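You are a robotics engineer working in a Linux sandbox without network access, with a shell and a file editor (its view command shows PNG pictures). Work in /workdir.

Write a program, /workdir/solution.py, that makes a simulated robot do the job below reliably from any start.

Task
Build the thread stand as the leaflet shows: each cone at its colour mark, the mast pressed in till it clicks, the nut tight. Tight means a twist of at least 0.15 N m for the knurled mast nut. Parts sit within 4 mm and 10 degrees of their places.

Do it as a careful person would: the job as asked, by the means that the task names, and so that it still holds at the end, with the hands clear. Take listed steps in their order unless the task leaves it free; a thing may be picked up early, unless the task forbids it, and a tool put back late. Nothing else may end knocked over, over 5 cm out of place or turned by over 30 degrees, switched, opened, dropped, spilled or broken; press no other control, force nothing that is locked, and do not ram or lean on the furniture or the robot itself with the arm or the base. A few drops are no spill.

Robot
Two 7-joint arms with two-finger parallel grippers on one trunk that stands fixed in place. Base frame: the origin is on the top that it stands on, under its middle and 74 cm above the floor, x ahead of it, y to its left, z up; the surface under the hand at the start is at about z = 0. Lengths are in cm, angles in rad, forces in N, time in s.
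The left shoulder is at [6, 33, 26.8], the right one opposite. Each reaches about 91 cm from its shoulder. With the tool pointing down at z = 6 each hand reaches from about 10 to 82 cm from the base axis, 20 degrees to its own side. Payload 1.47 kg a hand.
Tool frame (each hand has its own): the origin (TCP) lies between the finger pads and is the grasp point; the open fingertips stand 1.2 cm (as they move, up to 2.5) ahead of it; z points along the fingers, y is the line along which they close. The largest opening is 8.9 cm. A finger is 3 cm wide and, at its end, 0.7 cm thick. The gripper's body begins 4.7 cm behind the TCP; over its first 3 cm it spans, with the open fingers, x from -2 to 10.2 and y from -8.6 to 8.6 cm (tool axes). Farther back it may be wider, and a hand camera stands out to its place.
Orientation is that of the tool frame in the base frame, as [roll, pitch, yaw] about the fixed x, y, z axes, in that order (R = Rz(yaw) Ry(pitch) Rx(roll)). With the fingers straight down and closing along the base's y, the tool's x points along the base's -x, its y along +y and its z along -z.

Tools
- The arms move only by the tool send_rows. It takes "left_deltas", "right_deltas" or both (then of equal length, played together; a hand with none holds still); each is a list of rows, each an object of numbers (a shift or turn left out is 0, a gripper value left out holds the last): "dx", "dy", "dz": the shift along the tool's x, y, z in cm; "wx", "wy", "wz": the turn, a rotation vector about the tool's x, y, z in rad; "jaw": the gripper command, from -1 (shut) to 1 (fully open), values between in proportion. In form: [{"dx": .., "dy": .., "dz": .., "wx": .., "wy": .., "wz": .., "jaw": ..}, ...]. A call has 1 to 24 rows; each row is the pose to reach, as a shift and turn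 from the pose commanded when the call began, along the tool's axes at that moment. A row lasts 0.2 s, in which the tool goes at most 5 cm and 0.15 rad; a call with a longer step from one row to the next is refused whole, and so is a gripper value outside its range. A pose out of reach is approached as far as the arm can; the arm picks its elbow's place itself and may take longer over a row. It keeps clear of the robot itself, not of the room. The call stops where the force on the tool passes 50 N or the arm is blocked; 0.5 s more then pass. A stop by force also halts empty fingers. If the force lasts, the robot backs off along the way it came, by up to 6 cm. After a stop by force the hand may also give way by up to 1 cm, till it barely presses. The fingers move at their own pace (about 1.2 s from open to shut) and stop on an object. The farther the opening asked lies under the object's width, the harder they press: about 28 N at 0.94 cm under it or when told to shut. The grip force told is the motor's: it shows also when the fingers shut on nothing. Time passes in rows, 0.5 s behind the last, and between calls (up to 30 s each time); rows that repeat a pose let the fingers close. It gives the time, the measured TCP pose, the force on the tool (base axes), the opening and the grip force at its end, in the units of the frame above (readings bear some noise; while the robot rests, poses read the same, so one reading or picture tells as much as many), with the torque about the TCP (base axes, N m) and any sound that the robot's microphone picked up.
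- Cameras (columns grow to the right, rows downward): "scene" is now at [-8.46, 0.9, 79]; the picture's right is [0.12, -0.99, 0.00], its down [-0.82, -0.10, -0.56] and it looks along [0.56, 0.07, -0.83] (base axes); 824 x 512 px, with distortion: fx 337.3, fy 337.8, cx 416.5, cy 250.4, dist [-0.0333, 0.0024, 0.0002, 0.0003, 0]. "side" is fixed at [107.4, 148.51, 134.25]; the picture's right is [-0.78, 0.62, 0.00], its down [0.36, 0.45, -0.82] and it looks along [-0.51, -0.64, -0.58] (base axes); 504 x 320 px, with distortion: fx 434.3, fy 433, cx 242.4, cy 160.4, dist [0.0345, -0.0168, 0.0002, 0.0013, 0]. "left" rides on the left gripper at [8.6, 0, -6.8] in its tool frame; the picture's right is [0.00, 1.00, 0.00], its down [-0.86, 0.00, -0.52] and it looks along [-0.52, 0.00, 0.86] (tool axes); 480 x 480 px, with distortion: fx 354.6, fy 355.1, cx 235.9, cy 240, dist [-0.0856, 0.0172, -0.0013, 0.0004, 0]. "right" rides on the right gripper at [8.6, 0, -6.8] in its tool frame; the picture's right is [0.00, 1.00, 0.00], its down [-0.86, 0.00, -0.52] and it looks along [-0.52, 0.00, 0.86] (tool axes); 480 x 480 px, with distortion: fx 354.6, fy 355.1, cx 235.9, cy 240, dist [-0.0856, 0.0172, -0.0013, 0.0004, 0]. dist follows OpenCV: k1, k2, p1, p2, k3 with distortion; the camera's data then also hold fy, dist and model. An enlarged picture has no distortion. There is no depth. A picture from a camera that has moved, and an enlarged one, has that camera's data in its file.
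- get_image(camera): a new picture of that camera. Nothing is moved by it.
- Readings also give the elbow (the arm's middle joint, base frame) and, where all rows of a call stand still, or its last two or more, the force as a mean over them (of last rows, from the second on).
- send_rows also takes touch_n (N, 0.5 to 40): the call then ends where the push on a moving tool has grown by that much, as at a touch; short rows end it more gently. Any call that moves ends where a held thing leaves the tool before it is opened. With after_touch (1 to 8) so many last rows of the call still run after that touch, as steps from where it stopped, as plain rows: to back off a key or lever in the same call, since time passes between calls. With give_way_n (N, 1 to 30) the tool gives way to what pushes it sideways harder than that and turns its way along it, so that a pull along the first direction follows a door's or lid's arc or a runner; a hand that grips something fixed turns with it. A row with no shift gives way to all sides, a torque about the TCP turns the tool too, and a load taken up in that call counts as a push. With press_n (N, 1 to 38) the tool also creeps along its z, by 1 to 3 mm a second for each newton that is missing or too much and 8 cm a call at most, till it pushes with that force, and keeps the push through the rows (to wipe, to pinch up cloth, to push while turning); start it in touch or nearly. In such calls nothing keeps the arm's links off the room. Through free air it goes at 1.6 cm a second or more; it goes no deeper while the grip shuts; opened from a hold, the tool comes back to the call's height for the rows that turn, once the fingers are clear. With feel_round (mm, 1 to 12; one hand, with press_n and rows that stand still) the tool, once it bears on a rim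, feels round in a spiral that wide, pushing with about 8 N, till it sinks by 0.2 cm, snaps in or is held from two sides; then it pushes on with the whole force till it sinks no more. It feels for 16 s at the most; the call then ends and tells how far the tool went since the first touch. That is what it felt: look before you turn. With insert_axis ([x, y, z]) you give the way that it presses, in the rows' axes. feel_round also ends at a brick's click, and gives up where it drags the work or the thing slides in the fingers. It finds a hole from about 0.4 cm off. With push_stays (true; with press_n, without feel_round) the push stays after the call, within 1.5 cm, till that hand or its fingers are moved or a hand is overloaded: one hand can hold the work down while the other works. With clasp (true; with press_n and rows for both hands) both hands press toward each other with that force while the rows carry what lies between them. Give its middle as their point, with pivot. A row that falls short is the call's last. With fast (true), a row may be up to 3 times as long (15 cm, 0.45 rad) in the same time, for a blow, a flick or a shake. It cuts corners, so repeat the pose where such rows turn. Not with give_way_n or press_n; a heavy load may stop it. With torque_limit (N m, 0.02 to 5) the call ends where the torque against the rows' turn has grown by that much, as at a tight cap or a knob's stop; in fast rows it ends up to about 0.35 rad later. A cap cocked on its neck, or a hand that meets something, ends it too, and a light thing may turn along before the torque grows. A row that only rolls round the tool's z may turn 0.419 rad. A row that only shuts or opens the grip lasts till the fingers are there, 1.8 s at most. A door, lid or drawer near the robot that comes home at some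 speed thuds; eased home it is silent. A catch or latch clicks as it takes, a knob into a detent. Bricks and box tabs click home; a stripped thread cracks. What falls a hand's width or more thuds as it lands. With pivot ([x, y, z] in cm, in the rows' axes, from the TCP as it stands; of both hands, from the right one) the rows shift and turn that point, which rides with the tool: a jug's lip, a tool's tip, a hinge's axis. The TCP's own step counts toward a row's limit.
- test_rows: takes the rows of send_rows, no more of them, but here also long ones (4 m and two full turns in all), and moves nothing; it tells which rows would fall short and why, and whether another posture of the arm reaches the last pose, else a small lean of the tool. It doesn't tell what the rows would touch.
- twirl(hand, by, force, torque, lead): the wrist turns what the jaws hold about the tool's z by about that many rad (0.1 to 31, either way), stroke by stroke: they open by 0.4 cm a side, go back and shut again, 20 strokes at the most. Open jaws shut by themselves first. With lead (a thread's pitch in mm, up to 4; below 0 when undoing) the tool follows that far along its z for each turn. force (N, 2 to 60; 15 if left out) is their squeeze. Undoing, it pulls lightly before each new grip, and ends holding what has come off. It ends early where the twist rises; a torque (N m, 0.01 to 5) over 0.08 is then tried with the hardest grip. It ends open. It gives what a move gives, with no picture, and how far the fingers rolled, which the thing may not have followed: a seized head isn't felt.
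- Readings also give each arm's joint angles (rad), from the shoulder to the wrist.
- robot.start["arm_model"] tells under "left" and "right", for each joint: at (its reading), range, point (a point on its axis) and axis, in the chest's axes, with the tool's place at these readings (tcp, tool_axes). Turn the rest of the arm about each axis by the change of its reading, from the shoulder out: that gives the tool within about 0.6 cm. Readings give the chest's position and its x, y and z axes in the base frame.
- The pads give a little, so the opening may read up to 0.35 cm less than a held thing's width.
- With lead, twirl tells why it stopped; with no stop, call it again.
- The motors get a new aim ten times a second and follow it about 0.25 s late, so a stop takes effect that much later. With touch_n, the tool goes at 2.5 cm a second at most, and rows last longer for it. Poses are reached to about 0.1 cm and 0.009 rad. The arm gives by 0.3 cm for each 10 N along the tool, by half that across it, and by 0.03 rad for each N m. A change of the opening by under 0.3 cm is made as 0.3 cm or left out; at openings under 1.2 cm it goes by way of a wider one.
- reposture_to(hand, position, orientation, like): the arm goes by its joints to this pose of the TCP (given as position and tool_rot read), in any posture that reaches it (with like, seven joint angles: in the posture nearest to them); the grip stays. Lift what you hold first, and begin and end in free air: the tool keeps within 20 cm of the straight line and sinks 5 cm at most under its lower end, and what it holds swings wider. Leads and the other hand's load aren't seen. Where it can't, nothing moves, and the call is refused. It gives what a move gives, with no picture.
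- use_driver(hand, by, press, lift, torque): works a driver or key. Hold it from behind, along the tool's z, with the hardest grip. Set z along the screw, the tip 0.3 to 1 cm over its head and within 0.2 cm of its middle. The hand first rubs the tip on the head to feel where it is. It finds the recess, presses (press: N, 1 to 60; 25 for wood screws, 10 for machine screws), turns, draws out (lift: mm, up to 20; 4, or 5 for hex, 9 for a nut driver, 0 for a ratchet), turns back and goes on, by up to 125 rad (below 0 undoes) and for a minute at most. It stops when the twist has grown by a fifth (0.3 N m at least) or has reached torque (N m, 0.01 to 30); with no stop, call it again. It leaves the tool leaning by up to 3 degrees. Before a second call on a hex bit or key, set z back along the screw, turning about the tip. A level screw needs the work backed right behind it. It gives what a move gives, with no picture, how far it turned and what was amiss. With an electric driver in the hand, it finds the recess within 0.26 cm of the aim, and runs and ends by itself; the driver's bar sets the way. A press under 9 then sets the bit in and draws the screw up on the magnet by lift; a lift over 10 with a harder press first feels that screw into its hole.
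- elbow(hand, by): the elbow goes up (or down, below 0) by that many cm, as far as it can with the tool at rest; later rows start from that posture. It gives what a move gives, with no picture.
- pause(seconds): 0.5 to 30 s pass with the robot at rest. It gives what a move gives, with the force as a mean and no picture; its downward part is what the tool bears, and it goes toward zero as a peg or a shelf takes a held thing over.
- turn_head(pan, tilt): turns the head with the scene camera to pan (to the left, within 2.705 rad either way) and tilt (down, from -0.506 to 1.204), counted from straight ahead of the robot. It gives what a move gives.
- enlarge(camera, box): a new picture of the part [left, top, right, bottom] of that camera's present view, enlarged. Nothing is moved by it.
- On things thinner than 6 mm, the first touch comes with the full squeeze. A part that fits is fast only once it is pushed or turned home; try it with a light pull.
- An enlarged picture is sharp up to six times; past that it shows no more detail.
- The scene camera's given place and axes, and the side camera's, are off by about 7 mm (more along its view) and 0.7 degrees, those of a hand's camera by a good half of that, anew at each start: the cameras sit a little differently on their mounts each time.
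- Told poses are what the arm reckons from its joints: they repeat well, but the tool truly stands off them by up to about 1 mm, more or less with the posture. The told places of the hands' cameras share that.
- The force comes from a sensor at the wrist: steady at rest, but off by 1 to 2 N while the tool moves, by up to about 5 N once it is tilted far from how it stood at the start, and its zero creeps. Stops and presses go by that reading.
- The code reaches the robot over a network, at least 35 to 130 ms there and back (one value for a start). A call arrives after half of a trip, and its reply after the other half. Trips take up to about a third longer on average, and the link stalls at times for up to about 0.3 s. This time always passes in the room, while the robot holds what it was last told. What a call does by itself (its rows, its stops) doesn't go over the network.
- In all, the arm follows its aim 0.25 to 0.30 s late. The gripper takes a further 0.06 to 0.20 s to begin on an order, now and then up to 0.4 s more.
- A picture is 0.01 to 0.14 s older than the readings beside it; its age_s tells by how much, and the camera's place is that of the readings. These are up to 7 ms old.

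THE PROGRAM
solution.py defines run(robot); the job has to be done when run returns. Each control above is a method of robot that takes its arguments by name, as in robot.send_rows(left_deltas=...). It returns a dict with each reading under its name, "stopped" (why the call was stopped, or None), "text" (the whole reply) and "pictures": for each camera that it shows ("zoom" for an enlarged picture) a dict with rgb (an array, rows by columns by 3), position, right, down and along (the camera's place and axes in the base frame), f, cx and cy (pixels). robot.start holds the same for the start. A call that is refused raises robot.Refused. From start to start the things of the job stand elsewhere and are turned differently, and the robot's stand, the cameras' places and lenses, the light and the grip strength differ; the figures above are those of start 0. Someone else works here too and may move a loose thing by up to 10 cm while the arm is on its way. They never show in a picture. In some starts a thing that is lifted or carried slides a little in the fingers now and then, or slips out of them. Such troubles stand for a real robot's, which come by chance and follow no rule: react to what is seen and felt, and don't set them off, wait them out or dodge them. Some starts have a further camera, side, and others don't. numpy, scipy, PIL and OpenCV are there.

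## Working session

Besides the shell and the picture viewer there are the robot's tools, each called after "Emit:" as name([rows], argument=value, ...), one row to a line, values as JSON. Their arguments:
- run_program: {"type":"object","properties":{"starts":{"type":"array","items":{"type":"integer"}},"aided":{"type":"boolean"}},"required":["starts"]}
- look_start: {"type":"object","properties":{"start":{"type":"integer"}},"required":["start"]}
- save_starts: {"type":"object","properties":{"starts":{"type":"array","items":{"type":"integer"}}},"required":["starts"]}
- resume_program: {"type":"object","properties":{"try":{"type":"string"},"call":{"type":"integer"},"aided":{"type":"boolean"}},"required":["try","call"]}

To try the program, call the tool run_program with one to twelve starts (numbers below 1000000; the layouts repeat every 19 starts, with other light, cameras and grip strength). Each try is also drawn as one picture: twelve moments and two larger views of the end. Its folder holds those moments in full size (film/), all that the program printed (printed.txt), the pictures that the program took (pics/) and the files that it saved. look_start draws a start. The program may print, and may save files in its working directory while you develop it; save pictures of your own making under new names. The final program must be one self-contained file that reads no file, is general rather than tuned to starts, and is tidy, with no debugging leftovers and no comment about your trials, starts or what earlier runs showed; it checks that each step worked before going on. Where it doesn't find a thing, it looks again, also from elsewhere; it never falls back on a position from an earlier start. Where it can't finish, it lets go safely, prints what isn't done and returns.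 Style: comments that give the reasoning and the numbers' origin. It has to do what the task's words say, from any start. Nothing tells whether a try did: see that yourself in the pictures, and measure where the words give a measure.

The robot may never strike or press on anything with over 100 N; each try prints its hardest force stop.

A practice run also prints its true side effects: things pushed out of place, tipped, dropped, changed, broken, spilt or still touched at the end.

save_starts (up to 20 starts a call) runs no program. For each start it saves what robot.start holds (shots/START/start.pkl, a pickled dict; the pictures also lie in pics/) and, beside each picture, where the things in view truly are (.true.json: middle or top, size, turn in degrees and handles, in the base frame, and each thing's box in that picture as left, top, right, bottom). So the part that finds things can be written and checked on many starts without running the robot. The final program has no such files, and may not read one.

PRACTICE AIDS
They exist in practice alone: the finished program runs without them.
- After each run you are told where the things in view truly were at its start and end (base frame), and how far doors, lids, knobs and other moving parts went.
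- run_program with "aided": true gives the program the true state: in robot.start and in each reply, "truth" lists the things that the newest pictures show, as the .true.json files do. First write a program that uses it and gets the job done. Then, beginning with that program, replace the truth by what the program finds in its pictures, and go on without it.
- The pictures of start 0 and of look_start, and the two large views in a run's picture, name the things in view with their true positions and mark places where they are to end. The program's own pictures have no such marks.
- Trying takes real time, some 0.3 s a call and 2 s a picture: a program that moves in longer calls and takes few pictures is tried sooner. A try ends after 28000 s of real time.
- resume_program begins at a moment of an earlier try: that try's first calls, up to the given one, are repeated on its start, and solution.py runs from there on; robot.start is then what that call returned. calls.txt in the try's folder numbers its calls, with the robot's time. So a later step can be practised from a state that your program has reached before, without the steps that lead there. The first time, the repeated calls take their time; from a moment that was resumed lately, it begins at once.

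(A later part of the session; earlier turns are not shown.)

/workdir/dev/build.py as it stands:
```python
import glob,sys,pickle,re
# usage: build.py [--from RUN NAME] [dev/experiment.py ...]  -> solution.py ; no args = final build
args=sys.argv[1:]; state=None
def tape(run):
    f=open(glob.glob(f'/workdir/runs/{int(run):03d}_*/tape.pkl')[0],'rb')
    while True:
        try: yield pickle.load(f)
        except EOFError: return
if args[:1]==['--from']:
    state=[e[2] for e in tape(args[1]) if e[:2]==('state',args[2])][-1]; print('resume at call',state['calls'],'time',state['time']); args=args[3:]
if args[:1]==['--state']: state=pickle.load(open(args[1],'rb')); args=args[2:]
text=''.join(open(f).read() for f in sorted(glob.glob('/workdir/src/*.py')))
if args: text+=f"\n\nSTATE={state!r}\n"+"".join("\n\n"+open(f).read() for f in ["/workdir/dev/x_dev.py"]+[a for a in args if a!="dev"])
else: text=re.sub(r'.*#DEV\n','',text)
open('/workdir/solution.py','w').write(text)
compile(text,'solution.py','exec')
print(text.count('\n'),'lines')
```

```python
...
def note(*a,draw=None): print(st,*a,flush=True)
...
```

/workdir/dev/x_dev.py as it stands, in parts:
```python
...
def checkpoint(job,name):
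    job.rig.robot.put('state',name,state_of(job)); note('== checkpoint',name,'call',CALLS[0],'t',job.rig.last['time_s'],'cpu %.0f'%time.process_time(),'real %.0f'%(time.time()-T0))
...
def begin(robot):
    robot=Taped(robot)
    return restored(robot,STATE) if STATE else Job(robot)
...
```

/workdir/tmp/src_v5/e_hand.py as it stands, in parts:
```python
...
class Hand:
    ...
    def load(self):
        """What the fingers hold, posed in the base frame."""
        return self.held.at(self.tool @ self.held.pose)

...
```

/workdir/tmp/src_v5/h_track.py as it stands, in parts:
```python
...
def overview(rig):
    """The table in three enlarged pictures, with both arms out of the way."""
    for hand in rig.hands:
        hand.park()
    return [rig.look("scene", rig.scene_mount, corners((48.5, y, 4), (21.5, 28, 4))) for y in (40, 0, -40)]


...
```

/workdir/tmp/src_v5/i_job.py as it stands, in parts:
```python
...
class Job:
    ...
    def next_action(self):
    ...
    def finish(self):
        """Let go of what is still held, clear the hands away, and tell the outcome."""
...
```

```bash
cd /workdir && cat src/i_job.py; ls tmp/*.pkl | tail -20
```

```text
# ---------------------------------------------------------------------------
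# The job.
# ---------------------------------------------------------------------------

# A step brings a part's foot to (x, ROW_Y, seat) in the base's frame. On its
# way down the foot meets the hole or the pin at the height entry, and can't
# catch any more below rim. on is the number of the stand's piece that takes it.
Step = namedtuple("Step", "kind x seat entry rim on")
PIN_FOOT = MAST_FOOT = 0.8           # the depth of the holes, as felt
PIN_TOP, MAST_TOP = PIN_FOOT + 9, MAST_FOOT + 18.75
GUIDE_FOOT, NUT_FOOT = MAST_FOOT + 16.5, MAST_FOOT + 17.5
THREAD = 0.6           # the nut rests this far above its tight place: six turns of an M6 thread
PITCH_MM = 1.0
TWIST = 0.2            # N m; a third over what counts as tight
TOLERANCE = 0.4        # the task's
# Where the load's foot is held for gauging: (above the entry, aside). A saucer
# and the guide would hide what they go on, and a pin or the mast is measured
# again right over its hole.
GAUGING = {"pin": ((10, 0), (1.2, 0)), "mast": ((9, 0), (1.2, 0)), "saucer": ((4.5, 0),), "guide": ((2.5, 2.5),)}
TRIES = 10             # for any one step
MEETING = (48, 0, 34)  # where a level hand clears the mast's top by 5 cm
# The guide's hub, taken from the eyelets' side with the camera toward its -x.
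BY_THE_HUB = Grasp(0, pose((finger_reach(2.2) - 0.65) * UP, DOWN), 2.2)


def leaflet_steps(marks):
    steps = [Step("pin", x, PIN_FOOT, BASE_TOP, BASE_TOP, 0) for x in STATIONS]
    for kinds, seat in ((["saucer"] * 4, BASE_TOP), (["holder"] * 4, BASE_TOP + 0.27), (marks, BASE_TOP + 0.27)):
        steps += [Step(kind, x, seat, PIN_TOP, PIN_TOP, 1 + i) for i, (kind, x) in enumerate(zip(kinds, STATIONS))]
    mast = len(steps) + 1
    return steps + [Step("mast", 0, MAST_FOOT, SOCKET_TOP, SOCKET_TOP, 0),
                    Step("guide", 0, GUIDE_FOOT, MAST_TOP, NUT_FOOT, mast),
                    Step("nut", 0, NUT_FOOT + THREAD, MAST_TOP, MAST_TOP, mast)]


def grip(hand, grasp, stop):
    """Come down on a part and shut the fingers on it. Gives the stop as it was
    made, or None if the part isn't there."""
    rig, part = hand.rig, stop.part
    flat = [thing for thing in rig.things if thing.kind in BEARERS]
    solid = [thing for thing in rig.things if thing.kind not in BEARERS and thing is not part]
    # The jaws open wider where there is room for it.
    openings = [grasp.width + play for play in (2.0, 1.4) if room(stop.tool, grasp.width + play, solid) > 0.6
                and room(stop.tool, grasp.width + play, flat, 0, [0]) > 0.12] + [grasp.width + LEAST_PLAY]
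    hand.other.park()
    hand.set_opening(openings[0])
    hand.travel(stop.joints)
    seen = spot(hand, part)
    if seen is None:
        return None
    part.pose = seen
    stop = best_stop(hand, part, grasp, steady=True)
    if stop is None:
        rig.dare_more()
        raise Trouble(f"the fingers have no room round the {part.name}")
    hand.move(stop.hover)
    hand.approach(stop.tool)
    # 1 cm under the part's width the fingers press with their whole force.
    hand.set_opening(max(grasp.width - 1.0, 0))
    note("grip", hand.opening, "for", grasp.width, "off", 10 * (hand.tool[:3, 3] - stop.tool[:3, 3]))  #DEV
    if abs(hand.opening - grasp.width) > 0.4:
        hand.set_opening(openings[0])
        return None
    return stop


def release(hand):
    """Open the fingers, not by much since they may be among things, and go up."""
    hand.held = None
    hand.set_opening(hand.opening + LEAST_PLAY + 0.2)
    hand.withdraw()


def carry_over(hand, *choices):
    """Bring the load over a seat that its grasp suits, or give None. Each choice
    is a list of seats; the first easy one is taken, else the least hard."""
    grasp, best = Grasp(0, inverse(hand.held.pose), hand.held_width), None
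    for seats in choices:
        best = best_seat(hand, seats, grasp, best.cost if best else np.inf) or best
        if best and best.cost < EASY:
            break
    if best:
        hand.other.park()
        hand.travel(best.joints)
    return best


def set_down(hand, *choices):
    """Lay the load on the table in one of these ways, if its grasp suits any."""
    stop = carry_over(hand, *choices)
    if stop is not None:
        if not hand.move(shifted(stop.tool, 0.6 * UP), 0.4, touch_n=4):
            hand.move(shifted(stop.tool, -0.2 * UP), 0.08, touch_n=2.5)
        hand.rig.things.append(settled(stop.part, hand.rig.things))
        if 0.3 < stop.part.axis[2] < 0.9:       # it is meant to fall over, and has to be sought then
            hand.rig.forget(hand.rig.things[-1])
        release(hand)
    return stop is not None


def put_aside(hand):
    """Set the load down at a free spot, where a pin held from above has to
    stand, or else back where it was taken from."""
    load, things = hand.load, hand.rig.things
    upright = [rest for spot in free_spots(load, things) for rest in resting_seats(load, spot, True)]
    if not set_down(hand, *resting_places(load, things), *upright * (load.kind == "pin"), [(0, hand.taken)]):
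        raise Trouble(f"there is no place to set the {load.name} down")


def pass_over(giver, grasp):
    """Pass the guide to the other hand, which takes it with this grasp. They
    meet in free air, with the guide along x and rolled as suits both arms."""
    taker, guide, back, meetings = giver.other, giver.held, pose(-12 * UP), []
    for yaw, roll in itertools.product((0, np.pi), np.arange(8) * TAU / 8):
        place = pose(MEETING, spin(2, yaw) @ spin(0, roll))
        tools = np.array([place @ inverse(guide.pose), place @ grasp.tool])
        costs, chains = zip(*(hand.posture([tool, tool @ back]) for hand, tool in zip((giver, taker), tools)))
        meetings.append((sum(costs) + lean_cost(tools).sum(), chains))
    cost, chains = min(meetings, key=lambda meeting: meeting[0])
    if not np.isfinite(cost):
        raise Trouble("the hands can't meet")
    taker.set_opening(grasp.width + 2.5)
    giver.travel(chains[0][0])
    taker.travel(chains[1][1])
    leaver = taker
    try:
        taker.approach(giver.load.pose @ grasp.tool)
        taker.set_opening(max(grasp.width - 1.0, 0))
        note("pass", taker.opening, giver.opening, taker.reading("wrist_force"), giver.reading("wrist_force"))  #DEV
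        if abs(taker.opening - grasp.width) > 0.25:
            raise Trouble(f"the {taker.name} hand missed the guide")
        taker.held, taker.held_width, taker.taken = guide.at(inverse(grasp.tool)), taker.opening, giver.taken
        giver.held, leaver = None, giver
    finally:
        leaver.set_opening(leaver.opening + 2)
        leaver.move(leaver.aim @ back, 1.5)
        taker.free_height = 0.0
    return taker


def aim_load(hand, place):
    """The tool pose that brings the load to a pose, or to the nearest like one."""
    load = hand.load
    if load.shape.boxes:
        turn = max((place @ alike(load))[:, :3, :3], key=lambda turn: turn[:, 0] @ load.pose[:3, 0])
    else:
        turn = least_turn(load.axis, place[:3, 2]) @ load.pose[:3, :3]
    return pose(place[:3, 3], turn) @ inverse(hand.held.pose)


def lower(hand, entry, step, end):
    """Lower the load, which hangs just over the entry, till its foot is at the
    height end in the base's frame: slowly past the rim and at the seat, faster
    in between. Where the rim holds it up, a firmer push lets the chamfer lead
    it in; failing that, the hand feels round for the hole."""
    def foot():
        return hand.load.pose[2, 3] - entry[2] + step.entry

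    for force in (3, 7):
        for height, pace in ((step.rim - 0.65, 0.1), (end + 0.6, 0.3), (end - 0.3, 0.08)):
            # The force reading errs by 2 N more in the faster stretch.
            if foot() > height + 0.1 and hand.rise(height - foot(), pace, touch_n=force + 2 * (pace > 0.1)):
                break
        note("   lowered to %.2f for %.2f" % (foot(), end), hand.reading("wrist_force"))  #DEV
        if foot() < min(end + 0.5, step.rim - 0.3):
            return
    hand.send([np.zeros(6)] * 4, press_n=6, feel_round=4, insert_axis=(-hand.tool[2, :3]).tolist())
    note("   felt to %.2f" % foot(), hand.reading("wrist_force"))  #DEV
    if foot() > step.rim - 0.3:
        raise Trouble(f"the {hand.held.name} doesn't find its way in")


class Job:
    def __init__(self, robot):
        self.rig = Rig(robot)
        self.steps = leaflet_steps(CONE_COLOURS)       # till the marks are read
        self.stand = []          # the base, then the parts fitted so far
        self.clicked = self.seems_tight = self.tight = self.troubled = False
        self.turns = 0.0         # that the nut has been given
        self.setbacks = 0        # of the load that is held now

    @property
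    def step(self):
        return self.steps[min(len(self.stand), len(self.steps)) - 1]

    def placed(self, step):
        return Thing(step.kind, self.stand[0].pose @ pose((step.x, ROW_Y, step.seat)))

    def move_stand(self, place):
        move = shifted(place, -place[2, 3] * UP) @ inverse(self.stand[0].pose)
        for thing in self.stand:
            thing.pose = move @ thing.pose

    def seats(self):
        """The next part's place. The palm may meet the pin's top before a saucer
        or holder is down, so these may be let go to slide the last bit."""
        seat = self.placed(self.step)
        short = ((0.15, 0.4), (0.3, 0.8), (0.6, 1.3)) * (seat.kind in ("saucer", "holder"))
        return [(0, seat)] + [(cost, seat.at(shifted(seat.pose, by * UP))) for cost, by in short]

    def look_about(self):
        base, marks = survey(self.rig)
        self.stand, self.steps = [base], leaflet_steps(marks)
        if missing(self.rig):
            raise Trouble("not every part has been found yet")

    def fetch(self):
        """Take up the next part, in a grasp that suits its seat."""
        rig, seats = self.rig, self.seats()
        for _ in range(4):
            loose = [thing for thing in rig.things if thing.kind in PARTS and thing not in self.stand]
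            parts = [thing for thing in loose if thing.kind == self.step.kind]
            if not parts:
                raise Trouble(f"no loose {seats[0][1].name} is known")
            # One that has fallen on the base would be in the others' way.
            fallen = [part for part in parts if self.stand[0].distance(specks(part)[:, :3]).min() < 0.5]
            plan = plan_next(rig, fallen or parts, seats, loose)
            if plan is None:
                # They may have been misjudged, so they are to be sought anew.
                for part in fallen or parts:
                    rig.forget(part)
                    rig.in_vain.append(part)
                rig.dare_more()
                raise Trouble(f"no grasp brings the {parts[0].name} to its place")
            hand, part = plan.hand, plan.pick.part
            note("plan", part.kind, part.middle, hand.name, "cost %.1f" % plan.cost, "direct" if plan.seats is seats else "detour", untwist(plan.grasp.tool))  #DEV
            stop = grip(hand, plan.grasp, plan.pick)
            if stop is None:
                rig.forget(part)
                rig.in_vain.append(part)
                raise Trouble(f"the {part.name} is no longer where it was")
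            # The fingers centre the part between them.
            hand.held = part.at(shifted(inverse(plan.grasp.tool), undo(hand.tool, stop.tool[:3, 3]) * [1, 0, 1]))
            hand.held_width, hand.taken, self.setbacks = hand.opening, part, 0
            rig.things.remove(part)
            hand.withdraw()
            if plan.seats is seats:
                return hand
            if plan.seats is None:
                return pass_over(hand, BY_THE_HUB)
            if not set_down(hand, plan.seats):
                put_aside(hand)
        raise Trouble(f"the {seats[0][1].name} can't be got hold of as it has to be")

    def fit_part(self):
        """Fetch the next part, measure it against its place, put it on, and
        see that it has stayed there."""
        step, rig = self.step, self.rig
        hand = next((hand for hand in rig.hands if hand.held), None) or self.fetch()
        stop = carry_over(hand, self.seats()) if hand.held.kind == step.kind and self.setbacks < 3 else None
        if stop is None:
            put_aside(hand)
            raise Trouble("the part had to be set down for a new grasp")
        base = self.stand[0]
        for again, (above, aside) in enumerate(GAUGING.get(step.kind, ((2.7, 0),))):
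            entry = apply(base.pose, (step.x, ROW_Y, step.entry))
            hand.approach(aim_load(hand, pose(entry + above * UP + aside * hand.tool[:3, 1], base.pose[:3, :3])), 1.0)
            place, entry = gauge(hand, base, self.stand[step.on], entry, again, not self.setbacks)
            self.move_stand(place)
        if aside:
            hand.approach(aim_load(hand, pose(entry + 2 * UP, base.pose[:3, :3])))
        hand.approach(aim_load(hand, pose(entry + 0.35 * UP, base.pose[:3, :3])), 0.3)
        # The arm lands on whole millimetres, so only whole ones can be made good.
        miss = (entry - hand.load.pose[:3, 3]) * [1, 1, 0]
        if abs(miss).max() > 0.06:
            hand.move(shifted(hand.aim, miss.round(1)))
        note("   miss mm", 10 * miss[:2], 10 * (entry - hand.load.pose[:3, 3])[:2])  #DEV
        rig.sounds = ""
        lower(hand, entry, step, stop.part.pose[2, 3])
        release(hand)
        seat = self.placed(step)
        rig.traces.append(seat.middle)
        view = glance(hand, seat)
        if view is None or not self.admit([view]):
            raise Trouble(f"the {seat.name} isn't seen at its place")

    def admit(self, views):
        """Count the next part as fitted if the pictures show it at its place.
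        One that hangs above it is a loose part, to be put on anew."""
        rig, part = self.rig, self.placed(self.step)
        above = height_above(part, views, rig.things)
        if above is None:
            return False
        rig.traces = []
        rig.things.append(part)
        # A nut may be anywhere on its thread.
        if -TOLERANCE - THREAD * (part.kind == "nut") < above < TOLERANCE:
            self.stand.append(part)
            rig.begin_step()
            return True
        part.pose = shifted(part.pose, above * UP)
        return False

    def grip_from_above(self, height, widths):
        """Grip the newest part of the stand with an upright hand, its TCP at
        that height of the part. widths are the part's, along its y and its x."""
        rig, part = self.rig, self.stand[-1]
        loose = rig.replace(part, part.at(part.pose))
        try:
            options = [(stop, hand, grasp) for hand in rig.hands for quarter, width in enumerate(widths)
                       for grasp in [Grasp(0, pose(height * UP, spin(2, quarter * np.pi / 2) @ DOWN), width)]
                       if (stop := best_stop(hand, loose, grasp))]
            if not options:
                raise Trouble(f"no hand gets at the {part.name} from above")
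            stop, hand, grasp = min(options, key=lambda option: option[0].cost)
            stop = grip(hand, grasp, stop)
        finally:
            rig.replace(loose, part)
        if stop is None:
            rig.forget(self.stand.pop())
            raise Trouble(f"the {part.name} is no longer where it was put")
        return hand

    def press_mast(self):
        """Press the mast home. It would slide through the fingers, so they hold
        it where the palm comes to bear on its stud."""
        rig, hand = self.rig, self.grip_from_above(14.3, (1.0, 1.8))
        rig.call("pause", seconds=0.6)
        idle, pushed = hand.reading("wrist_force"), np.zeros(6)
        for _ in range(45):
            force = hand.reading("wrist_force") - idle
            # A catch takes 35 N at most, and the robot stops at 50.
            if force[2] > 42 or "snap" in rig.sounds or "click" in rig.sounds:
                break
            # A step adds 1.5 N. The arm bends aside as it pushes, which would
            # drag the base, so the hand yields to that: 0.015 cm is one newton.
            step = np.r_[np.r_[0.012 * force[:2], -0.12] @ hand.aim[:3, :3], 0, 0, 0]
            pushed += step
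            if hand.send([step])["stopped"]:
                break
        hand.send([-0.85 * pushed * (i + 1) / 10 for i in range(10)])
        # Where no click was heard, a light pull tells whether the catch has taken.
        self.clicked = "snap" in rig.sounds or "click" in rig.sounds or hand.rise(1.5, 0.06, touch_n=8)
        note("pressed", force, repr(rig.sounds), self.clicked)  #DEV
        release(hand)
        if not self.clicked:
            raise Trouble("the mast didn't click")

    def tighten_nut(self):
        """Start the nut on its thread under a light push, run it down, and turn
        it till the wrist feels the twist."""
        rig, nut, width = self.rig, self.stand[-1], 2 * SHAPES["nut"].tubes[0].r0
        hand, rolled, stiff = self.grip_from_above(2.7, (width,)), 0.0, False
        if not self.seems_tight:
            # A quarter turn starts it; a wrist that lacks the room goes back first.
            lack = 1.8 - (hand.model.limits[6, 1] - hand.joints[6] * hand.model.signs[6])
            if lack > 0:
                hand.set_opening(width + LEAST_PLAY)
                hand.move(hand.aim @ pose(turn=spin(2, -lack)))
                hand.set_opening(width - 1.0)
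            hand.send([np.r_[0, 0, 0, 0, 0, 0.2 * (i + 1)] for i in range(8)], press_n=4, torque_limit=TWIST)
            rolled = 1.6
        for _ in range(6):
            reply = rig.call("twirl", hand=hand.name, by=12.0, force=15, torque=TWIST, lead=PITCH_MM)
            rolled, stiff = rolled + reply["fingers rolled"], "rose to the torque" in reply["text"]
            if stiff or reply["stopped"]:
                break
        self.turns += rolled / TAU
        hand.aim = hand.tool
        hand.withdraw()
        home = nut.at(self.stand[0].pose @ pose((0, ROW_Y, NUT_FOOT)))
        points = corners(home.middle, 3)
        views = [hand.look(points), rig.look("scene", rig.scene_mount, points)]
        above = height_above(home, views, [thing for thing in rig.things if thing is not nut])
        note("nut rolled", rolled, stiff, above)  #DEV
        # The twist may rise on the way too, and a picture can't tell the last
        # turns. So the nut has to have made them, or to withstand a second grip.
        run_down = self.turns > 10 * THREAD / PITCH_MM - 0.5 or (self.seems_tight and rolled < 0.5)
        self.seems_tight = stiff and above is not None and above < THREAD / 2
        self.tight = self.seems_tight and run_down
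        if not self.tight:
            raise Trouble("the nut isn't surely down and tight yet")

    def recover(self):
        """After a trouble: get the hands clear, and see how things lie now."""
        rig = self.rig
        for hand in rig.hands:
            rig.shunned.append(hand.tool)
            hand.withdraw()
        if not self.stand:
            return
        self.setbacks += 1
        wide = overview(rig)
        self.move_stand(follow_stand(self.stand, wide))
        # A part that slipped out over its place may have dropped right into it.
        seat = self.placed(self.step)
        if seat.kind in missing(rig) and any(np.linalg.norm((trace - seat.middle)[:2]) < 4 for trace in rig.traces):
            self.admit(look_around(rig, seat.middle))
        restock(rig, self.stand, wide, self.step.kind)

    def next_action(self):
        if self.troubled:
            return self.recover
        if not self.stand:
            return self.look_about
        if self.stand[-1].kind == "mast" and not self.clicked:
            return self.press_mast
        if len(self.stand) <= len(self.steps):
            return self.fit_part
        return None if self.tight else self.tighten_nut

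    def build(self):
        """Work through the leaflet, with a few tries for each of its steps. A
        part that three searches of the whole table don't find has left it."""
        tries = Counter()
        while (action := self.next_action()) and tries[action, len(self.stand)] < TRIES and self.rig.vain_sweeps < 3:
            tries[action, len(self.stand)] += 1
            checkpoint(self, f"{len(self.stand)}{action.__name__[0]}{tries[action, len(self.stand)]}")  #DEV
            try:
                action()
                self.troubled = False
            except (Trouble, ValueError, cv2.error) as trouble:       # the last two from a fit with nothing to go by
                print(f"Trouble: {trouble}.")
                note("!! TROUBLE", trouble, "" if isinstance(trouble, Trouble) else __import__("traceback").format_exc())  #DEV
                self.troubled = True

    def finish(self):
        """Let go of what is still held, clear the hands away, and tell the outcome."""
        for hand in self.rig.hands:
            for action in (hand.withdraw, lambda: hand.held and put_aside(hand), hand.park):
                try:
                    action()
                except Trouble as trouble:
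                    print(f"Trouble: {trouble}.")
        left = [Thing(step.kind, pose()).name for step in self.steps[max(len(self.stand) - 1, 0):]]
        left += ["the mast's click"] * (not self.clicked) + ["tightening the nut"] * (not self.tight)
        print("Not done: " + ", ".join(left) + "." if left else "The thread stand is built.")


def run(robot):
    job = Job(robot)
    job.build()
    job.finish()
tmp/found2.pkl
tmp/found3.pkl
tmp/found4.pkl
tmp/found5.pkl
tmp/found6.pkl
tmp/found7.pkl
tmp/found8.pkl
tmp/found9.pkl
tmp/gauges.pkl
tmp/s158.pkl
tmp/s170.pkl
tmp/sv_035_start129.pkl
tmp/sv_035_start131.pkl
tmp/sv_035_start137.pkl
tmp/sv_038_start152.pkl
tmp/sv_038_start158.pkl
tmp/sv_043_start170.pkl
tmp/y452.pkl
tmp/y467.pkl
tmp/y482.pkl
```

```bash
cd /workdir && cat dev/x_dev.py && ls runs | tail -8 && tail -60 runs/043_start170/printed.txt && sed -n 410,424p runs/043_start170/calls.txt | cut -c1-200; python3 -c "
import pickle
s=pickle.load(open('tmp/s170.pkl','rb'));print({k:(v if len(repr(v))<200 else '...') for k,v in s.items()})"
```

```text
import pickle, time, base64, os
np.set_printoptions(precision=2,suppress=True,linewidth=250,legacy='1.25')
LOGF=open('log.txt','w',buffering=1); CALLS=[0]; NOTES=[0]; DRAW=True
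def crop(view,things,others=(),size=480,label=''):
    k=size/view.rgb.shape[0]; A=np.array([[k,0,.5*k-.5],[0,k,.5*k-.5]]); w=int(view.rgb.shape[1]*k)
    if len(things)<6: A[0,2]-=(w-size)/2; w=size
    im=cv2.warpAffine(view.rgb[...,::-1].astype(np.uint8),A,(w,size),flags=cv2.INTER_CUBIC)
    for t in things:
        if not view.inside(view.project(apply(t.pose,t.shape.hull))).any(): continue
        e=view.edges(t,[o for o in hiders(t,list(things)+list(others)) if np.linalg.norm(o.middle-t.middle)<o.shape.radius+t.shape.radius+3])
        for p in view.project(apply(t.pose,e[:,:3]))@A[:,:2].T+A[:,2]: cv2.circle(im,tuple((p*16).round().astype(int)),12 if len(things)<6 else 8,(255,255,0),-1,cv2.LINE_AA,4)
    cv2.putText(im,str(label),(3,16),0,0.55,(0,0,255),2); return im
def note(*a,draw=None):
    if draw:
        NOTES[0]+=1; a+=(f'[n{NOTES[0]}]',)
        for i,v in enumerate(draw[0] if DRAW else ()): cv2.imwrite(f'n{NOTES[0]:03d}_{i}.jpg',crop(v,draw[1],draw[2],label=f'{NOTES[0]} {a[0]}'),[1,88])
    print(*a,file=LOGF)
def packed(r):
    r=dict(r); r['pictures']={c:dict(p,rgb=cv2.imencode('.png',np.asarray(p['rgb'],np.uint8))[1].tobytes()) for c,p in (r.get('pictures') or {}).items()}; return r
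class Taped:
    def __init__(s,robot):
        s.robot=robot; s.start=robot.start; s.Refused=robot.Refused; s.f=open('tape.pkl','wb'); s.put('start',{},packed(robot.start))
    def put(s,*e): pickle.dump(e,s.f); s.f.flush()
    def __getattr__(s,name):
        def call(**k):
            s.n=s.__dict__.get('n',0)+1
            if s.n>2500 or time.process_time()>2500 or time.time()-T0>6000: note('CALL CAP'); os._exit(3)
            try: r=getattr(s.robot,name)(**k)
            except s.Refused as e: s.put(name,k,str(e)); note('   REFUSED',name,e); raise
            s.put(name,k,packed(r)); CALLS[0]+=1
            if name not in ('pause','enlarge','get_image','reposture_to') or r.get('stopped') or r.get('heard'):
                h=k.get('hand') or ('left' if 'left_deltas' in k else 'right'); rows=k.get(h+'_deltas',[{}]); A=np.array
                extra=[l for l in r['text'].split('\n') if not l.startswith(('left_','right_','time_s','chest','head pan','stopped','right joints allow','left joints allow'))]
                note('   #%d %.1fs'%(CALLS[0],r['time_s']),h[0],name[:5],len(rows),A(list(rows[-1].values())[:3]),{a:b for a,b in k.items() if not a.endswith('deltas') and a not in('hand','like','position','orientation','insert_axis')} or '','p',A(r[h+'_position']),'F',A(r[h+'_wrist_force']),'w',r[h+'_gripper_width'],r[h+'_grip_force'],(r.get('stopped') or '').replace('the force on the tool changed by as much as was asked; the commanded pose now lies on the row\'s line, as far along as the tool got','TOUCH'),*extra)
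            return r
        return call
T0=time.time()
def plain(x): return x.tolist() if isinstance(x,np.ndarray) else x
def state_of(job):
    rig=job.rig; st=rig.robot.start
    return dict(start={'arm_model':st['arm_model'],'chest position':plain(st['chest position']),'pictures':{c:{k:(list(v.shape) if k=='rgb' else plain(v)) for k,v in p.items()} for c,p in st['pictures'].items()}},
        hands=[dict(mount=h.mount.tolist(),camera=h.camera.tolist(),limits=h.model.limits.tolist(),held=h.held and (h.held.kind,h.held.pose.tolist()),aim=h.aim.tolist(),plain=dict(held_width=float(h.held_width),free_height=float(h.free_height))) for h in rig.hands],scene=rig.scene_mount.tolist(),
        things=[(t.kind,t.pose.tolist()) for t in rig.things],stand=[rig.things.index(t) for t in job.stand],calls=CALLS[0],time=rig.last['time_s'],
        steps=[tuple(s) for s in job.steps],job={k:v for k,v in vars(job).items() if type(v) in (int,bool,float)},rig=dict(sounds=rig.sounds,at_rest=rig.at_rest),traces=[plain(t) for t in rig.traces])
def checkpoint(job,name):
    job.rig.robot.put('state',name,state_of(job)); note('== checkpoint',name,'call',CALLS[0],'t',job.rig.last['time_s'],'cpu %.0f'%time.process_time(),'real %.0f'%(time.time()-T0))
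def restored(robot,S):
    st=dict(robot.start); st.update(S['start']); st['pictures']={c:dict(p,rgb=np.zeros(p['rgb'],np.uint8)) for c,p in S['start']['pictures'].items()}; robot.start=st
    job=Job(robot); rig=job.rig; job.steps=[Step(*s) for s in S.get("steps",job.steps)]; rig.scene_mount[:]=S['scene']; CALLS[0]=S['calls']; rig.at_rest=False
    for h,s in zip(rig.hands,S['hands']):
        h.mount[:]=s['mount']; h.camera=np.array(s['camera']); h.model.limits=np.array(s['limits']); h.held=s['held'] and Thing(s['held'][0],np.array(s['held'][1]))
        vars(h).update(s.get('plain',{})); h.aim=np.array(s.get('aim',h.aim))
    rig.things=[Thing(k,twist(untwist(np.array(p)))) for k,p in S['things']]; job.stand=[rig.things[i] for i in S['stand']]
    vars(job).update(S.get('job',{})); vars(rig).update(S.get('rig',{})); rig.traces=[np.array(t) for t in S.get('traces',[])]
    return job
def begin(robot):
    robot=Taped(robot)
    return restored(robot,STATE) if STATE else Job(robot)
def ending(job):
    r=job.rig.robot.get_image(camera='scene')
    if job.stand: note('END base',job.stand[0].middle,'sounds',job.rig.sounds)
def run(robot):
    job=begin(robot); job.build(); job.finish(); checkpoint(job,'end')
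042_start162
042_start163
042_start171
043_start164
043_start167
043_start169
043_start170
999_replay
Trouble: the right hand met something.
Trouble: the holder slipped out of the right hand.
Trouble: no grasp brings the holder to its place.
Trouble: no grasp brings the holder to its place.
Trouble: no loose holder is known.
Trouble: no grasp brings the holder to its place.
Trouble: no grasp brings the holder to its place.
Trouble: no loose holder is known.
Trouble: no grasp brings the holder to its place.
Trouble: no grasp brings the holder to its place.
Not done: holder, red cone, yellow cone, teal cone, pink cone, mast, guide, nut, the mast's click, tightening the nut.
410 799.0 s enlarge
411 809.3 s reposture_to
412 810.4 s pause
413 810.5 s get_image
414 815.2 s reposture_to
415 816.3 s pause
416 816.4 s get_image
417 822.4 s reposture_to
418 823.6 s pause
419 823.6 s get_image
420 838.3 s reposture_to
421 839.5 s pause
422 839.5 s enlarge
423 839.6 s enlarge
424 839.7 s enlarge
{'start': '...', 'hands': '...', 'scene': [-0.23265471661459722, -0.3648610480124899, -0.3318442261149677, 0.0007752122865362566, -0.007371247940983626, 0.0095758959519289], 'things': '...', 'stand': [1, 17, 18, 19, 20, 21, 22, 23, 24, 25, 26, 27], 'calls': 0, 'time': 0.0, 'steps': '...', 'job': {'clicked': False, 'seems_tight': False, 'tight': False, 'troubled': False, 'turns': 0.0, 'setbacks': 0}, 'rig': {'sounds': '', 'at_rest': True}, 'traces': []}
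```

```bash
cd /workdir && sed -n 1,200p src/g_plan.py; grep -n "def dare_more" -A12 src/*.py; grep -n "def begin_step" -A10 src/*.py
```

```text
# ---------------------------------------------------------------------------
# Choosing grasps. A hand always comes straight down to a grasp or a seat and
# leaves straight up, so a lying part is stood up by a grasp that leans.
# ---------------------------------------------------------------------------

Grasp = namedtuple("Grasp", "cost tool width")            # tool is posed in the part's frame
Stop = namedtuple("Stop", "cost part tool hover joints")       # joints hold the tool at hover
Plan = namedtuple("Plan", "cost hand grasp pick seats")

# For each part: the stretch of its z that the pads may hold, and the heights
# on it that they aim at.
HOLDS = {
    "pin": ((0, 9), (7.3, 4.5)),
    "saucer": ((0, 1.2), (0.75, 0.4)),
    "holder": ((0, 3.4), (1.7, 2.5)),
    **{colour: ((0.72, 7.5), (5.2, 3.8)) for colour in CONE_COLOURS},
    "mast": ((0, 16.5), (14.5, 12.5, 8.5)),
    "guide": ((0, 1.0), (0.35, 0.55)),
    "nut": ((0.8, 2.0), (1.2, 1.45, 1.0)),
}
# Points of a pad (across it, back from the tip) that may meet such a height.
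# Those near a corner let a leaning finger hold what lies close to the table.
PAD_POINTS = ((0, 1.4), (0, 0.85), (0, 0.55), (0, 0.33), (0.7, 0.6), (-0.7, 0.6), (-1.05, 0.7),
              (0.8, 0.36), (-0.8, 0.36))
LEAST_PLAY = 0.8       # the open jaws exceed a part's width by this much at least
EASY = 3.0             # about the cost of a carry with room all round and the hand leaning by 45 degrees


@lru_cache(maxsize=None)
def grasps(kind, scant=False):
    """Grasps that close square to the part's z, at every lean about the line
    along which they close. A short part that lies in a corner can also be taken
    by its two faces, to be laid down otherwise. Scant grasps hold no more than
    an end or a rim, for a part that has rolled against something."""
    shape, ((low, high), heights), found = SHAPES[kind], HOLDS[kind], []
    if scant:
        heights = (low + 0.2, high - 0.2)
    levels, across = np.arange(low + 0.025, high, 0.05), np.arange(0, 3, 0.02)
    for facing in spin(2, [0, np.pi / 2] if kind == "mast" else [0]):
        solid = shape.distance(levels[:, None, None] * UP + across[:, None] * facing[:, 1]) <= 0.005
        widths = 2 * (solid * across).max(1)
        for lean, height, (x, back) in itertools.product(np.arange(-11, 13) * np.pi / 12, heights, PAD_POINTS):
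            turn = facing @ spin(1, lean) @ DOWN
            # How deep inside the 3 by 4 cm pad each level of the part lies.
            on_pad = (levels - height)[:, None] * turn[2] + [x, 0, -back]
            inside = np.minimum(np.minimum(1.55 - abs(on_pad[:, 0]), -0.1 - on_pad[:, 2]), 4.1 + on_pad[:, 2])
            width = widths[inside > 0].max()
            tool = pose(height * UP - turn @ [x, 0, finger_reach(width) - back], turn)
            hold = min(0.05 * np.clip(inside, 0, 0.6).sum(), 1.2)
            if gaps(carried(tool, gripper_balls(width + LEAST_PLAY)), [Thing(kind, pose())], -np.inf).min() > 0.25:
                found.append(Grasp(0.5 / (hold + 0.05) + 0.1 * heights.index(height) + scant, tool, width))
    if kind in ("holder", "nut"):
        length, turn = np.ptp(shape.hull[:, 2]), spin(0, np.pi / 2)
        asides = (1.5, -1.5, 1.8, -1.8) if scant else (0, 0.6, -0.6, 1.1, -1.1)
        for x, back in itertools.product(asides, (0.7, 0.35, 0.05, -0.2)):
            tool = pose(shape.middle - turn @ [x, 0, finger_reach(length) - back], turn)
            found.append(Grasp(1.5 + 0.3 * abs(x) - back + scant, tool, length))
    return found


def alike(thing):
    """Turns about its z that leave a part looking the same. For a round part
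    that lies, one of them puts its y level. Either end of a lying pin may
    become its top."""
    if thing.shape.boxes:
        return np.array([pose(turn=spin(2, angle)) for angle in (0, np.pi)])
    level = np.arctan2(thing.pose[2, 1], thing.pose[2, 0]) if abs(thing.axis[2]) < 0.999 else 0.0
    turns = np.array([pose(turn=spin(2, level + angle)) for angle in np.arange(24) * TAU / 24])
    if thing.kind == "pin" and abs(thing.axis[2]) < 0.7:
        return np.vstack([turns, turns @ pose(2 * thing.shape.middle, DOWN)])
    return turns


def lean_cost(tools):
    """An upright hand is the most exact and sees best; a level one costs 2."""
    lean = np.arccos(np.clip(-tools[..., 2, 2], -1, 1))
    return np.where(lean < 1.6, 0.8 * lean ** 2, np.inf)


def room(tools, opening, things, floor=-np.inf, rises=(0, 0.7, 1.5, 3, 4.5, 6, 8)):
    """For each tool pose, the gripper's least gap on its way straight up."""
    balls = carried(tools, gripper_balls(opening))
    return np.min([gaps(balls + [0, 0, rise, 0], things, floor).min(-1) for rise in rises], 0)


def repeats(tools, earlier):
    """For each tool pose, about how many of the earlier ones were much like it."""
    return sum(np.exp(-np.square(tools[:, :3, :3] - tool[:3, :3]).sum((1, 2)))
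               * (np.linalg.norm((tools - tool)[:, :2, 3], axis=1) < 6) for tool in earlier)


def best_stop(hand, part, grasp, limit=np.inf, steady=False):
    """Of all alike ways to hold a part with this grasp where it is, the one
    with the most room and the easiest posture, or if steady, with little turn
    from how the hand stands; None if it costs over the limit."""
    flat = [thing for thing in hand.rig.things if thing.kind in BEARERS]
    solid = [thing for thing in hand.rig.things if thing.kind not in BEARERS and thing is not part]
    tools, wide = part.pose @ alike(part) @ grasp.tool, grasp.width + LEAST_PLAY
    # With one finger under the other, the hand would lift the part as it leaves.
    cost = np.where(abs(tools[:, 2, 1]) < 0.75, lean_cost(tools), np.inf)
    if steady:
        cost = cost + Rotation.from_matrix(hand.tool[:3, :3].T @ tools[:, :3, :3]).magnitude()
    else:
        # With the hand's camera on the far side, the fingers leave the scene
        # camera a free view, and the two see the part from opposite sides.
        cost = cost + 0.25 * (1 - tools[:, :3, 0] @ unit(part.middle * [1, 1, 0]))
        # What went wrong is tried from another side, with other things behind it in the pictures.
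        cost = cost + np.minimum(0.6 * repeats(tools, hand.rig.shunned), 1.8)
        cost = cost + 2 * repeats(tools, [tool for which, tool in hand.rig.out_of_reach if which is hand])
    # Heights are known best, so the fingers may come closest to what bears the
    # part. They reach farthest when shut.
    for least, ample, way in ((0.12, 0.25, (grasp.width, flat, 0, [0])), (0.12, 0.25, (wide, flat, 0, [0])),
                              (0.15 - hand.rig.slack, 0.9, (wide, solid))):
        tools, cost = tools[cost < limit], cost[cost < limit]
        if not len(tools):
            return None
        gap = room(tools, *way)
        cost = cost + np.where(gap < least, np.inf, np.clip((ample - gap) / (ample - least), 0, 1) ** 2)

    best = None
    for i in np.argsort(cost):
        if cost[i] >= limit:
            break
        # Up there the load clears the clutter, and the empty fingers the part.
        fingers, heights = (carried(tools[i], gripper_balls(wide)) @ [0, 0, 1, -1]).min(), specks(part)[:, 2]
        lift = max(CRUISE - min(fingers, heights.min()), heights.max() + FREE_AIR + 0.2 - fingers, 5.0)
        hover = shifted(tools[i], lift * UP)
        strain, chain = hand.posture([tools[i], between(tools[i], hover, 0.5), hover])
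        total = cost[i] + 0.4 * strain
        # Half way down to a seat the load is measured, and both cameras should see it.
        if total < limit and part not in hand.rig.things:
            total += 0.8 * hand.would_hide(chain[1], specks(part)[:, :3] + lift / 2 * UP)
        if total < limit:
            best, limit = Stop(total, part, tools[i], hover, chain[-1]), total - 0.05
    return best


def best_seat(hand, seats, grasp, limit=np.inf):
    """The best stop for letting go at any of the seats (extra cost, part)."""
    best = None
    for extra, seat in seats:
        stop = best_stop(hand, seat, grasp, limit - extra)
        if stop is not None:
            best = stop._replace(cost=stop.cost + extra)
            limit = best.cost
    return best


def plan_carry(hands, part, seats, picks):
    """The cheapest way to take a part and set it at one of the seats without a
    new grasp, or None. picks keeps what was worked out for taking this part."""
    # Scant grasps come in once the others have twice found no room.
    options, slack = [], hands[0].rig.slack
    for number, grasp in enumerate(grasps(part.kind) + (grasps(part.kind, True) if slack > 0.15 else [])):
        leans = [lean_cost(thing.pose @ alike(thing) @ grasp.tool).min() for thing in (part, seats[0][1])]
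        options.append((grasp.cost + sum(leans), number, grasp))
    best, limit = None, 8 + 10 * slack
    for bound, number, grasp in sorted(options):
        # Postures always cost something, and a slightly better plan isn't worth the search.
        if bound + 0.4 > limit:
            break
        for hand in hands:
            if (hand, number) not in picks:
                picks[hand, number] = best_stop(hand, part, grasp)
            pick = picks[hand, number]
            seat = pick and best_seat(hand, seats, grasp, limit - grasp.cost - pick.cost)
            if seat:
                limit = grasp.cost + pick.cost + seat.cost
                best = Plan(limit, hand, grasp, pick, seats)
    return best


def free_spots(part, things):
    """Level places with room all round, in easy reach of both arms first."""
    others = [thing for thing in things if thing is not part]
    places = table_grid(1.5)
    places = places[(places[:, 0] > 33) & (places[:, 0] < 63) & (abs(places[:, 1]) < 55)]
    heights = ground_height(places[:, None] + (part.shape.radius + 1.5) * AROUND, others)
    places[:, 2] = heights.max(1)
    places = places[(np.ptp(heights, axis=1) < 0.1) & (places[:, 2] < BOARD_TOP + 0.1)]
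    space = np.min([thing.distance(places + 1.5 * UP) for thing in others if thing.kind != "board"], 0)
    merit = np.minimum(space, 9) - 0.07 * abs(places[:, 1]) - 0.15 * abs(places[:, 0] - 47)
    merit[space < part.shape.radius + 1.5] = -np.inf
    spots = []
    while len(spots) < 4 and np.isfinite(merit).any():
        spots.append(places[merit.argmax()])
        merit[np.linalg.norm(places - spots[-1], axis=1) < 9] = -np.inf
    return spots


def resting_seats(part, spot, standing):
    """The part standing at a spot, or lying there in several headings. Each way
    is a list of seats: a leaning finger may reach the table just before it."""
    taper = next(((t.r0 - t.r1) / (t.z1 - t.z0) for t in part.shape.tubes[:1]), 0.0)
    # Let go at a slant under 82 degrees, a saucer falls open side up. That
    # serves to turn one over, since no single grasp makes half a turn.
    slant = 1.15 if part.kind == "saucer" else np.pi / 2 + taper
    turns = [np.eye(3)] if standing else spin(2, np.arange(8) * TAU / 8) @ spin(0, slant)
src/e_hand.py:361:    def dare_more(self):
src/e_hand.py-362-        self.slack = min(self.slack + 0.1, 0.4)
src/e_hand.py-363-
src/e_hand.py-364-    @contextmanager
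src/e_hand.py-365-    def supposing(self, old, new):
src/e_hand.py-366-        """For planning: the things as they would be with one of them moved."""
src/e_hand.py-367-        self.replace(old, new)
src/e_hand.py-368-        try:
src/e_hand.py-369-            yield
src/e_hand.py-370-        finally:
src/e_hand.py-371-            self.replace(new, old)
src/e_hand.py-372-
src/e_hand.py-373-    def call(self, name, **arguments):
src/e_hand.py:341:    def begin_step(self):
src/e_hand.py-342-        """Drop what was learnt from the last step's troubles."""
src/e_hand.py-343-        self.shunned = []        # the tool poses at which they came
src/e_hand.py-344-        self.out_of_reach = []   # the hands that fell short, each with the pose that it was to reach
src/e_hand.py-345-        self.in_vain = []        # the parts that were found, but couldn't be taken
src/e_hand.py-346-        self.slack = 0.0         # by how much the fingers' gap to a part's neighbours is cut
src/e_hand.py-347-        self.vain_sweeps = 0     # searches of the whole table that found nothing
src/e_hand.py-348-
src/e_hand.py-349-    def replace(self, old, new):
src/e_hand.py-350-        self.things[self.things.index(old)] = new
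src/e_hand.py-351-        return new
```

```bash
cd /workdir && cat > dev/x_scant.py <<'EOF'
def run(robot):
    job=begin(robot); rig=job.rig
    overview(rig)
    for _ in range(16):
        action=job.next_action()
        if len(job.stand)>=13: break
        checkpoint(job,f"{len(job.stand)}{action.__name__[0]}")
        try:
            action(); job.troubled=False
        except (Trouble,ValueError,cv2.error) as t:
            print('Trouble',t); note('!! TROUBLE',t,'slack',rig.slack); job.troubled=True
    job.finish(); checkpoint(job,'end')
EOF
python3 dev/build.py --state tmp/s170.pkl dev/x_scant.py
```

```text
2541 lines
```

Emit:
resume_program(try="043_start170", call=419)

```text
start 170: the program ran to its end; ended at 1117 s after 158 calls; force stops 0; side effects: none; picture: runs/044_start170/film.png
truly, at the start (base frame, cm): thread stand base middle [52.5, -16.8, 1.8], turned 89.0 degrees; spool pin middle [37.5, -57.6, 5.7], turned 90.0 degrees; white cone saucer middle [50.3, -55.6, 1.8], turned 13.0 degrees; black cone holder middle [45.0, -47.4, 2.9], turned -79.0 degrees; red thread cone middle [36.9, 18.8, 5.3], turned 87.0 degrees; spool pin middle [37.5, -51.2, 5.7], turned 90.0 degrees; white cone saucer middle [62.5, -47.2, 1.8], turned 150.0 degrees; black cone holder middle [46.8, -32.2, 1.1], turned -161.0 degrees; yellow thread cone middle [36.3, 5.6, 5.3], turned 87.0 degrees; spool pin middle [37.5, -44.8, 5.7], turned 90.0 degrees; white cone saucer middle [58.4, -37.2, 1.8], turned 171.0 degrees; black cone holder middle [57.1, -56.8, 2.9], turned -22.0 degrees; teal thread cone middle [40.0, 26.5, 5.3], turned 175.0 degrees; spool pin middle [37.5, -38.4, 5.7], turned 90.0 degrees; white cone saucer middle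 [45.2, -41.8, 1.8], turned 8.0 degrees; black cone holder middle [30.1, -44.8, 1.1], turned 93.0 degrees
truly, at the end (base frame, cm): thread stand base middle [52.5, -16.8, 1.8], turned 89.0 degrees; spool pin middle [51.8, -27.7, 5.3], turned 119.0 degrees; white cone saucer middle [52.0, -21.4, 2.7], turned -3.0 degrees; black cone holder middle [51.8, -27.7, 4.1], turned -65.0 degrees; red thread cone middle [36.9, 18.8, 5.3], turned 87.0 degrees; spool pin middle [51.9, -21.5, 5.3], turned 132.0 degrees; white cone saucer middle [52.1, -12.1, 2.7], turned 119.0 degrees; black cone holder middle [52.2, -12.1, 4.1], turned -92.0 degrees; yellow thread cone middle [36.3, 5.6, 5.3], turned 87.0 degrees; spool pin middle [52.3, -12.1, 5.3], turned 118.0 degrees; white cone saucer middle [52.2, -5.7, 2.7], turned 151.0 degrees; black cone holder middle [51.9, -21.4, 4.1], turned 7.0 degrees; teal thread cone middle [40.0, 26.5, 5.3], turned 175.0 degrees; spool pin middle [52.2, -5.8, 5.3], turned 120.0 degrees; white cone saucer middle [51.8, -27.7, 2.7], turned 7.0 degrees; black cone holder middle [52.2, -5.8, 4.1], turned 172.0 degrees
Trouble no grasp brings the holder to its place
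the right arm was stopped on its way: stopped (right hand): the held thing left the tool; the commanded pose is now the measured one
Trouble no loose holder is known
Not done: red cone, yellow cone, teal cone, pink cone, mast, guide, nut, the mast's click, tightening the nut.
```

```bash
cd /workdir && cut -c1-230 runs/044_start170/log.txt | grep -v "^   #" | head -120; echo; grep -n "left the tool" -B12 -A14 runs/044_start170/log.txt | cut -c1-220
```

```text
== checkpoint 12f call 5 t 816.0 cpu 1 real 712
!! TROUBLE no grasp brings the holder to its place slack 0.1
== checkpoint 12r call 5 t 816.0 cpu 7 real 717
follow stand 0.89 [-0.   -0.03 -0.   -0.    0.   -0.  ] [n1]
   confirm red [36.88 18.77  5.3 ] 0.84 1.00
   confirm yellow [36.37  5.6   5.3 ] 0.76 1.00
   confirm teal [39.97 26.42  5.3 ] 0.83 1.00
   confirm pink [42.75 15.13  5.3 ] 0.73 1.00
   confirm guide [58.46 14.55  2.9 ] 0.80 1.00
   confirm mast [52.79 15.09  2.9 ] 0.71 1.00
   confirm nut [42.99 -1.78  1.  ] 0.79 1.00
restock {'holder': 1} hints [] traces [array([ 58.62, -28.94,   1.09])]
   aim reset [ 1.11  1.41 -0.46] [-2.58 -4.05 -1.16]
  looked round [ 58.62 -28.94   1.09] still missing {'holder': 1} [n2]
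  looked round [ 56. -26.   2.] still missing {'holder': 1} [n3]
   aim reset [-17.93  10.71 -11.85] [ -9.62  47.07 624.19]
  looked round [ 38. -26.   2.] still missing {'holder': 1} [n4]
   aim reset [-1.53 -0.63 -0.45] [ 1.08 -2.05  1.38]
  looked round [ 56. -52.   2.] still missing {'holder': 1} [n5]
  looked round [56.  0.  2.] still missing {'holder': 1} [n6]
  looked round [ 38. -52.   2.] still missing {'holder': 1} [n7]
  looked round [38.  0.  2.] still missing {'holder': 1} [n8]
  looked round [56. 26.  2.] still missing {'holder': 1} [n9]
  looked round [38. 26.  2.] still missing {'holder': 1} [n10]
  looked round [56. 52.  2.] still missing {'holder': 1} [n11]
  looked round [38. 52.  2.] still missing {'holder': 1} [n12]
== checkpoint 12f call 114 t 1034.6 cpu 68 real 945
!! TROUBLE no loose holder is known slack 0.1
== checkpoint 12r call 114 t 1034.6 cpu 68 real 945
follow stand 0.89 [-0.  0.  0.  0. -0.  0.] [n13]
   confirm red [36.88 18.77  5.3 ] 0.82 1.00
   confirm yellow [36.37  5.6   5.3 ] 0.77 1.00
   confirm teal [39.97 26.42  5.3 ] 0.85 1.00
   confirm pink [42.75 15.13  5.3 ] 0.73 1.00
   confirm guide [58.46 14.55  2.9 ] 0.79 1.00
   confirm mast [52.79 15.09  2.9 ] 0.70 1.00
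   confirm nut [42.99 -1.78  1.  ] 0.78 1.00
restock {'holder': 1} hints [array([ 41.45, -10.21,   1.16])] traces []
   aim reset [-0.74 -1.45 -1.26] [3.28 0.3  0.07]
  looked round [ 41.45 -10.21   1.16] still missing {} [n14]
== checkpoint 12f call 129 t 1058.1 cpu 76 real 969
plan holder [ 41.46 -10.06   1.05] left cost 3.4 direct [-2.08  0.    3.45  0.    2.36  0.  ]
spot holder [ 41.45 -10.22   1.07] [-0.01 -0.16  0.02] sup 0.79 1.00 [n15]
grip 2.07 for 1.96 off [0.67 0.32 0.09]
  slide -0.58 -0.00 [ 1.68  0.19 -1.07  0.    1.02  0.  ] far -9.00
gauge holder load [ 1.22  0.34 -0.32  0.27  0.71 -0.09] base [ 0.68 -0.05 -1.57] 0.13 play [-0.18  0.22] scene [ 0.04 -0.63  1.75] sup [0.73 0.72 0.86 0.31 0.62 0.81 0.91 0.83 0.95 0.55 0.57 0.81] [n16]
   miss mm [-0.7  -0.52] [0.69 0.4 ]
   lowered to 2.81 for 3.17 [-0.3  0.3 -0.1]
height holder [ 0.01  0.04 -0.07] sup 0.85 0.64 [n17]
== checkpoint end call 158 t 1117.4 cpu 84 real 1030

5-   confirm red [36.88 18.77  5.3 ] 0.84 1.00
6-   confirm yellow [36.37  5.6   5.3 ] 0.76 1.00
7-   confirm teal [39.97 26.42  5.3 ] 0.83 1.00
8-   confirm pink [42.75 15.13  5.3 ] 0.73 1.00
9-   confirm guide [58.46 14.55  2.9 ] 0.80 1.00
10-   confirm mast [52.79 15.09  2.9 ] 0.71 1.00
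11-   confirm nut [42.99 -1.78  1.  ] 0.79 1.00
12-   #  fit holder [ 46.85 -28.37   3.42] 0.35 0.76 own 0.06 gap 0.06
13-restock {'holder': 1} hints [] traces [array([ 58.62, -28.94,   1.09])]
14-   aim reset [ 1.11  1.41 -0.46] [-2.58 -4.05 -1.16]
15-  looked round [ 58.62 -28.94   1.09] still missing {'holder': 1} [n2]
16-  looked round [ 56. -26.   2.] still missing {'holder': 1} [n3]
17:   #30 884.5s r repos 1 []  p [ 37.06 -21.11  23.84] F [ 0.1 -0.1  0.7] w 0.97 0.0 stopped (right hand): the held thing left the tool; the commanded pose is now the measured one heard: thud
18-   aim reset [-17.93  10.71 -11.85] [ -9.62  47.07 624.19]
19-  looked round [ 38. -26.   2.] still missing {'holder': 1} [n4]
20-   aim reset [-1.53 -0.63 -0.45] [ 1.08 -2.05  1.38]
21-  looked round [ 56. -52.   2.] still missing {'holder': 1} [n5]
22-  looked round [56.  0.  2.] still missing {'holder': 1} [n6]
23-  looked round [ 38. -52.   2.] still missing {'holder': 1} [n7]
24-   #  fit holder [ 41.55 -10.18   0.82] 0.46 0.54 own 0.46 gap -0.20
25-   #  fit holder [ 41.51 -10.11   1.  ] 0.39 0.55 own 0.39 gap -0.34
26-   #  fit holder [ 41.55 -10.17   0.83] 0.46 0.54 own 0.45 gap -0.20
27-   #  fit holder [ 41.55 -10.18   0.82] 0.46 0.54 own 0.46 gap -0.21
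28-   #  fit holder [ 41.55 -10.18   0.83] 0.46 0.54 own 0.46 gap -0.19
29-  looked round [38.  0.  2.] still missing {'holder': 1} [n8]
30-  looked round [56. 26.  2.] still missing {'holder': 1} [n9]
31-  looked round [38. 26.  2.] still missing {'holder': 1} [n10]
```

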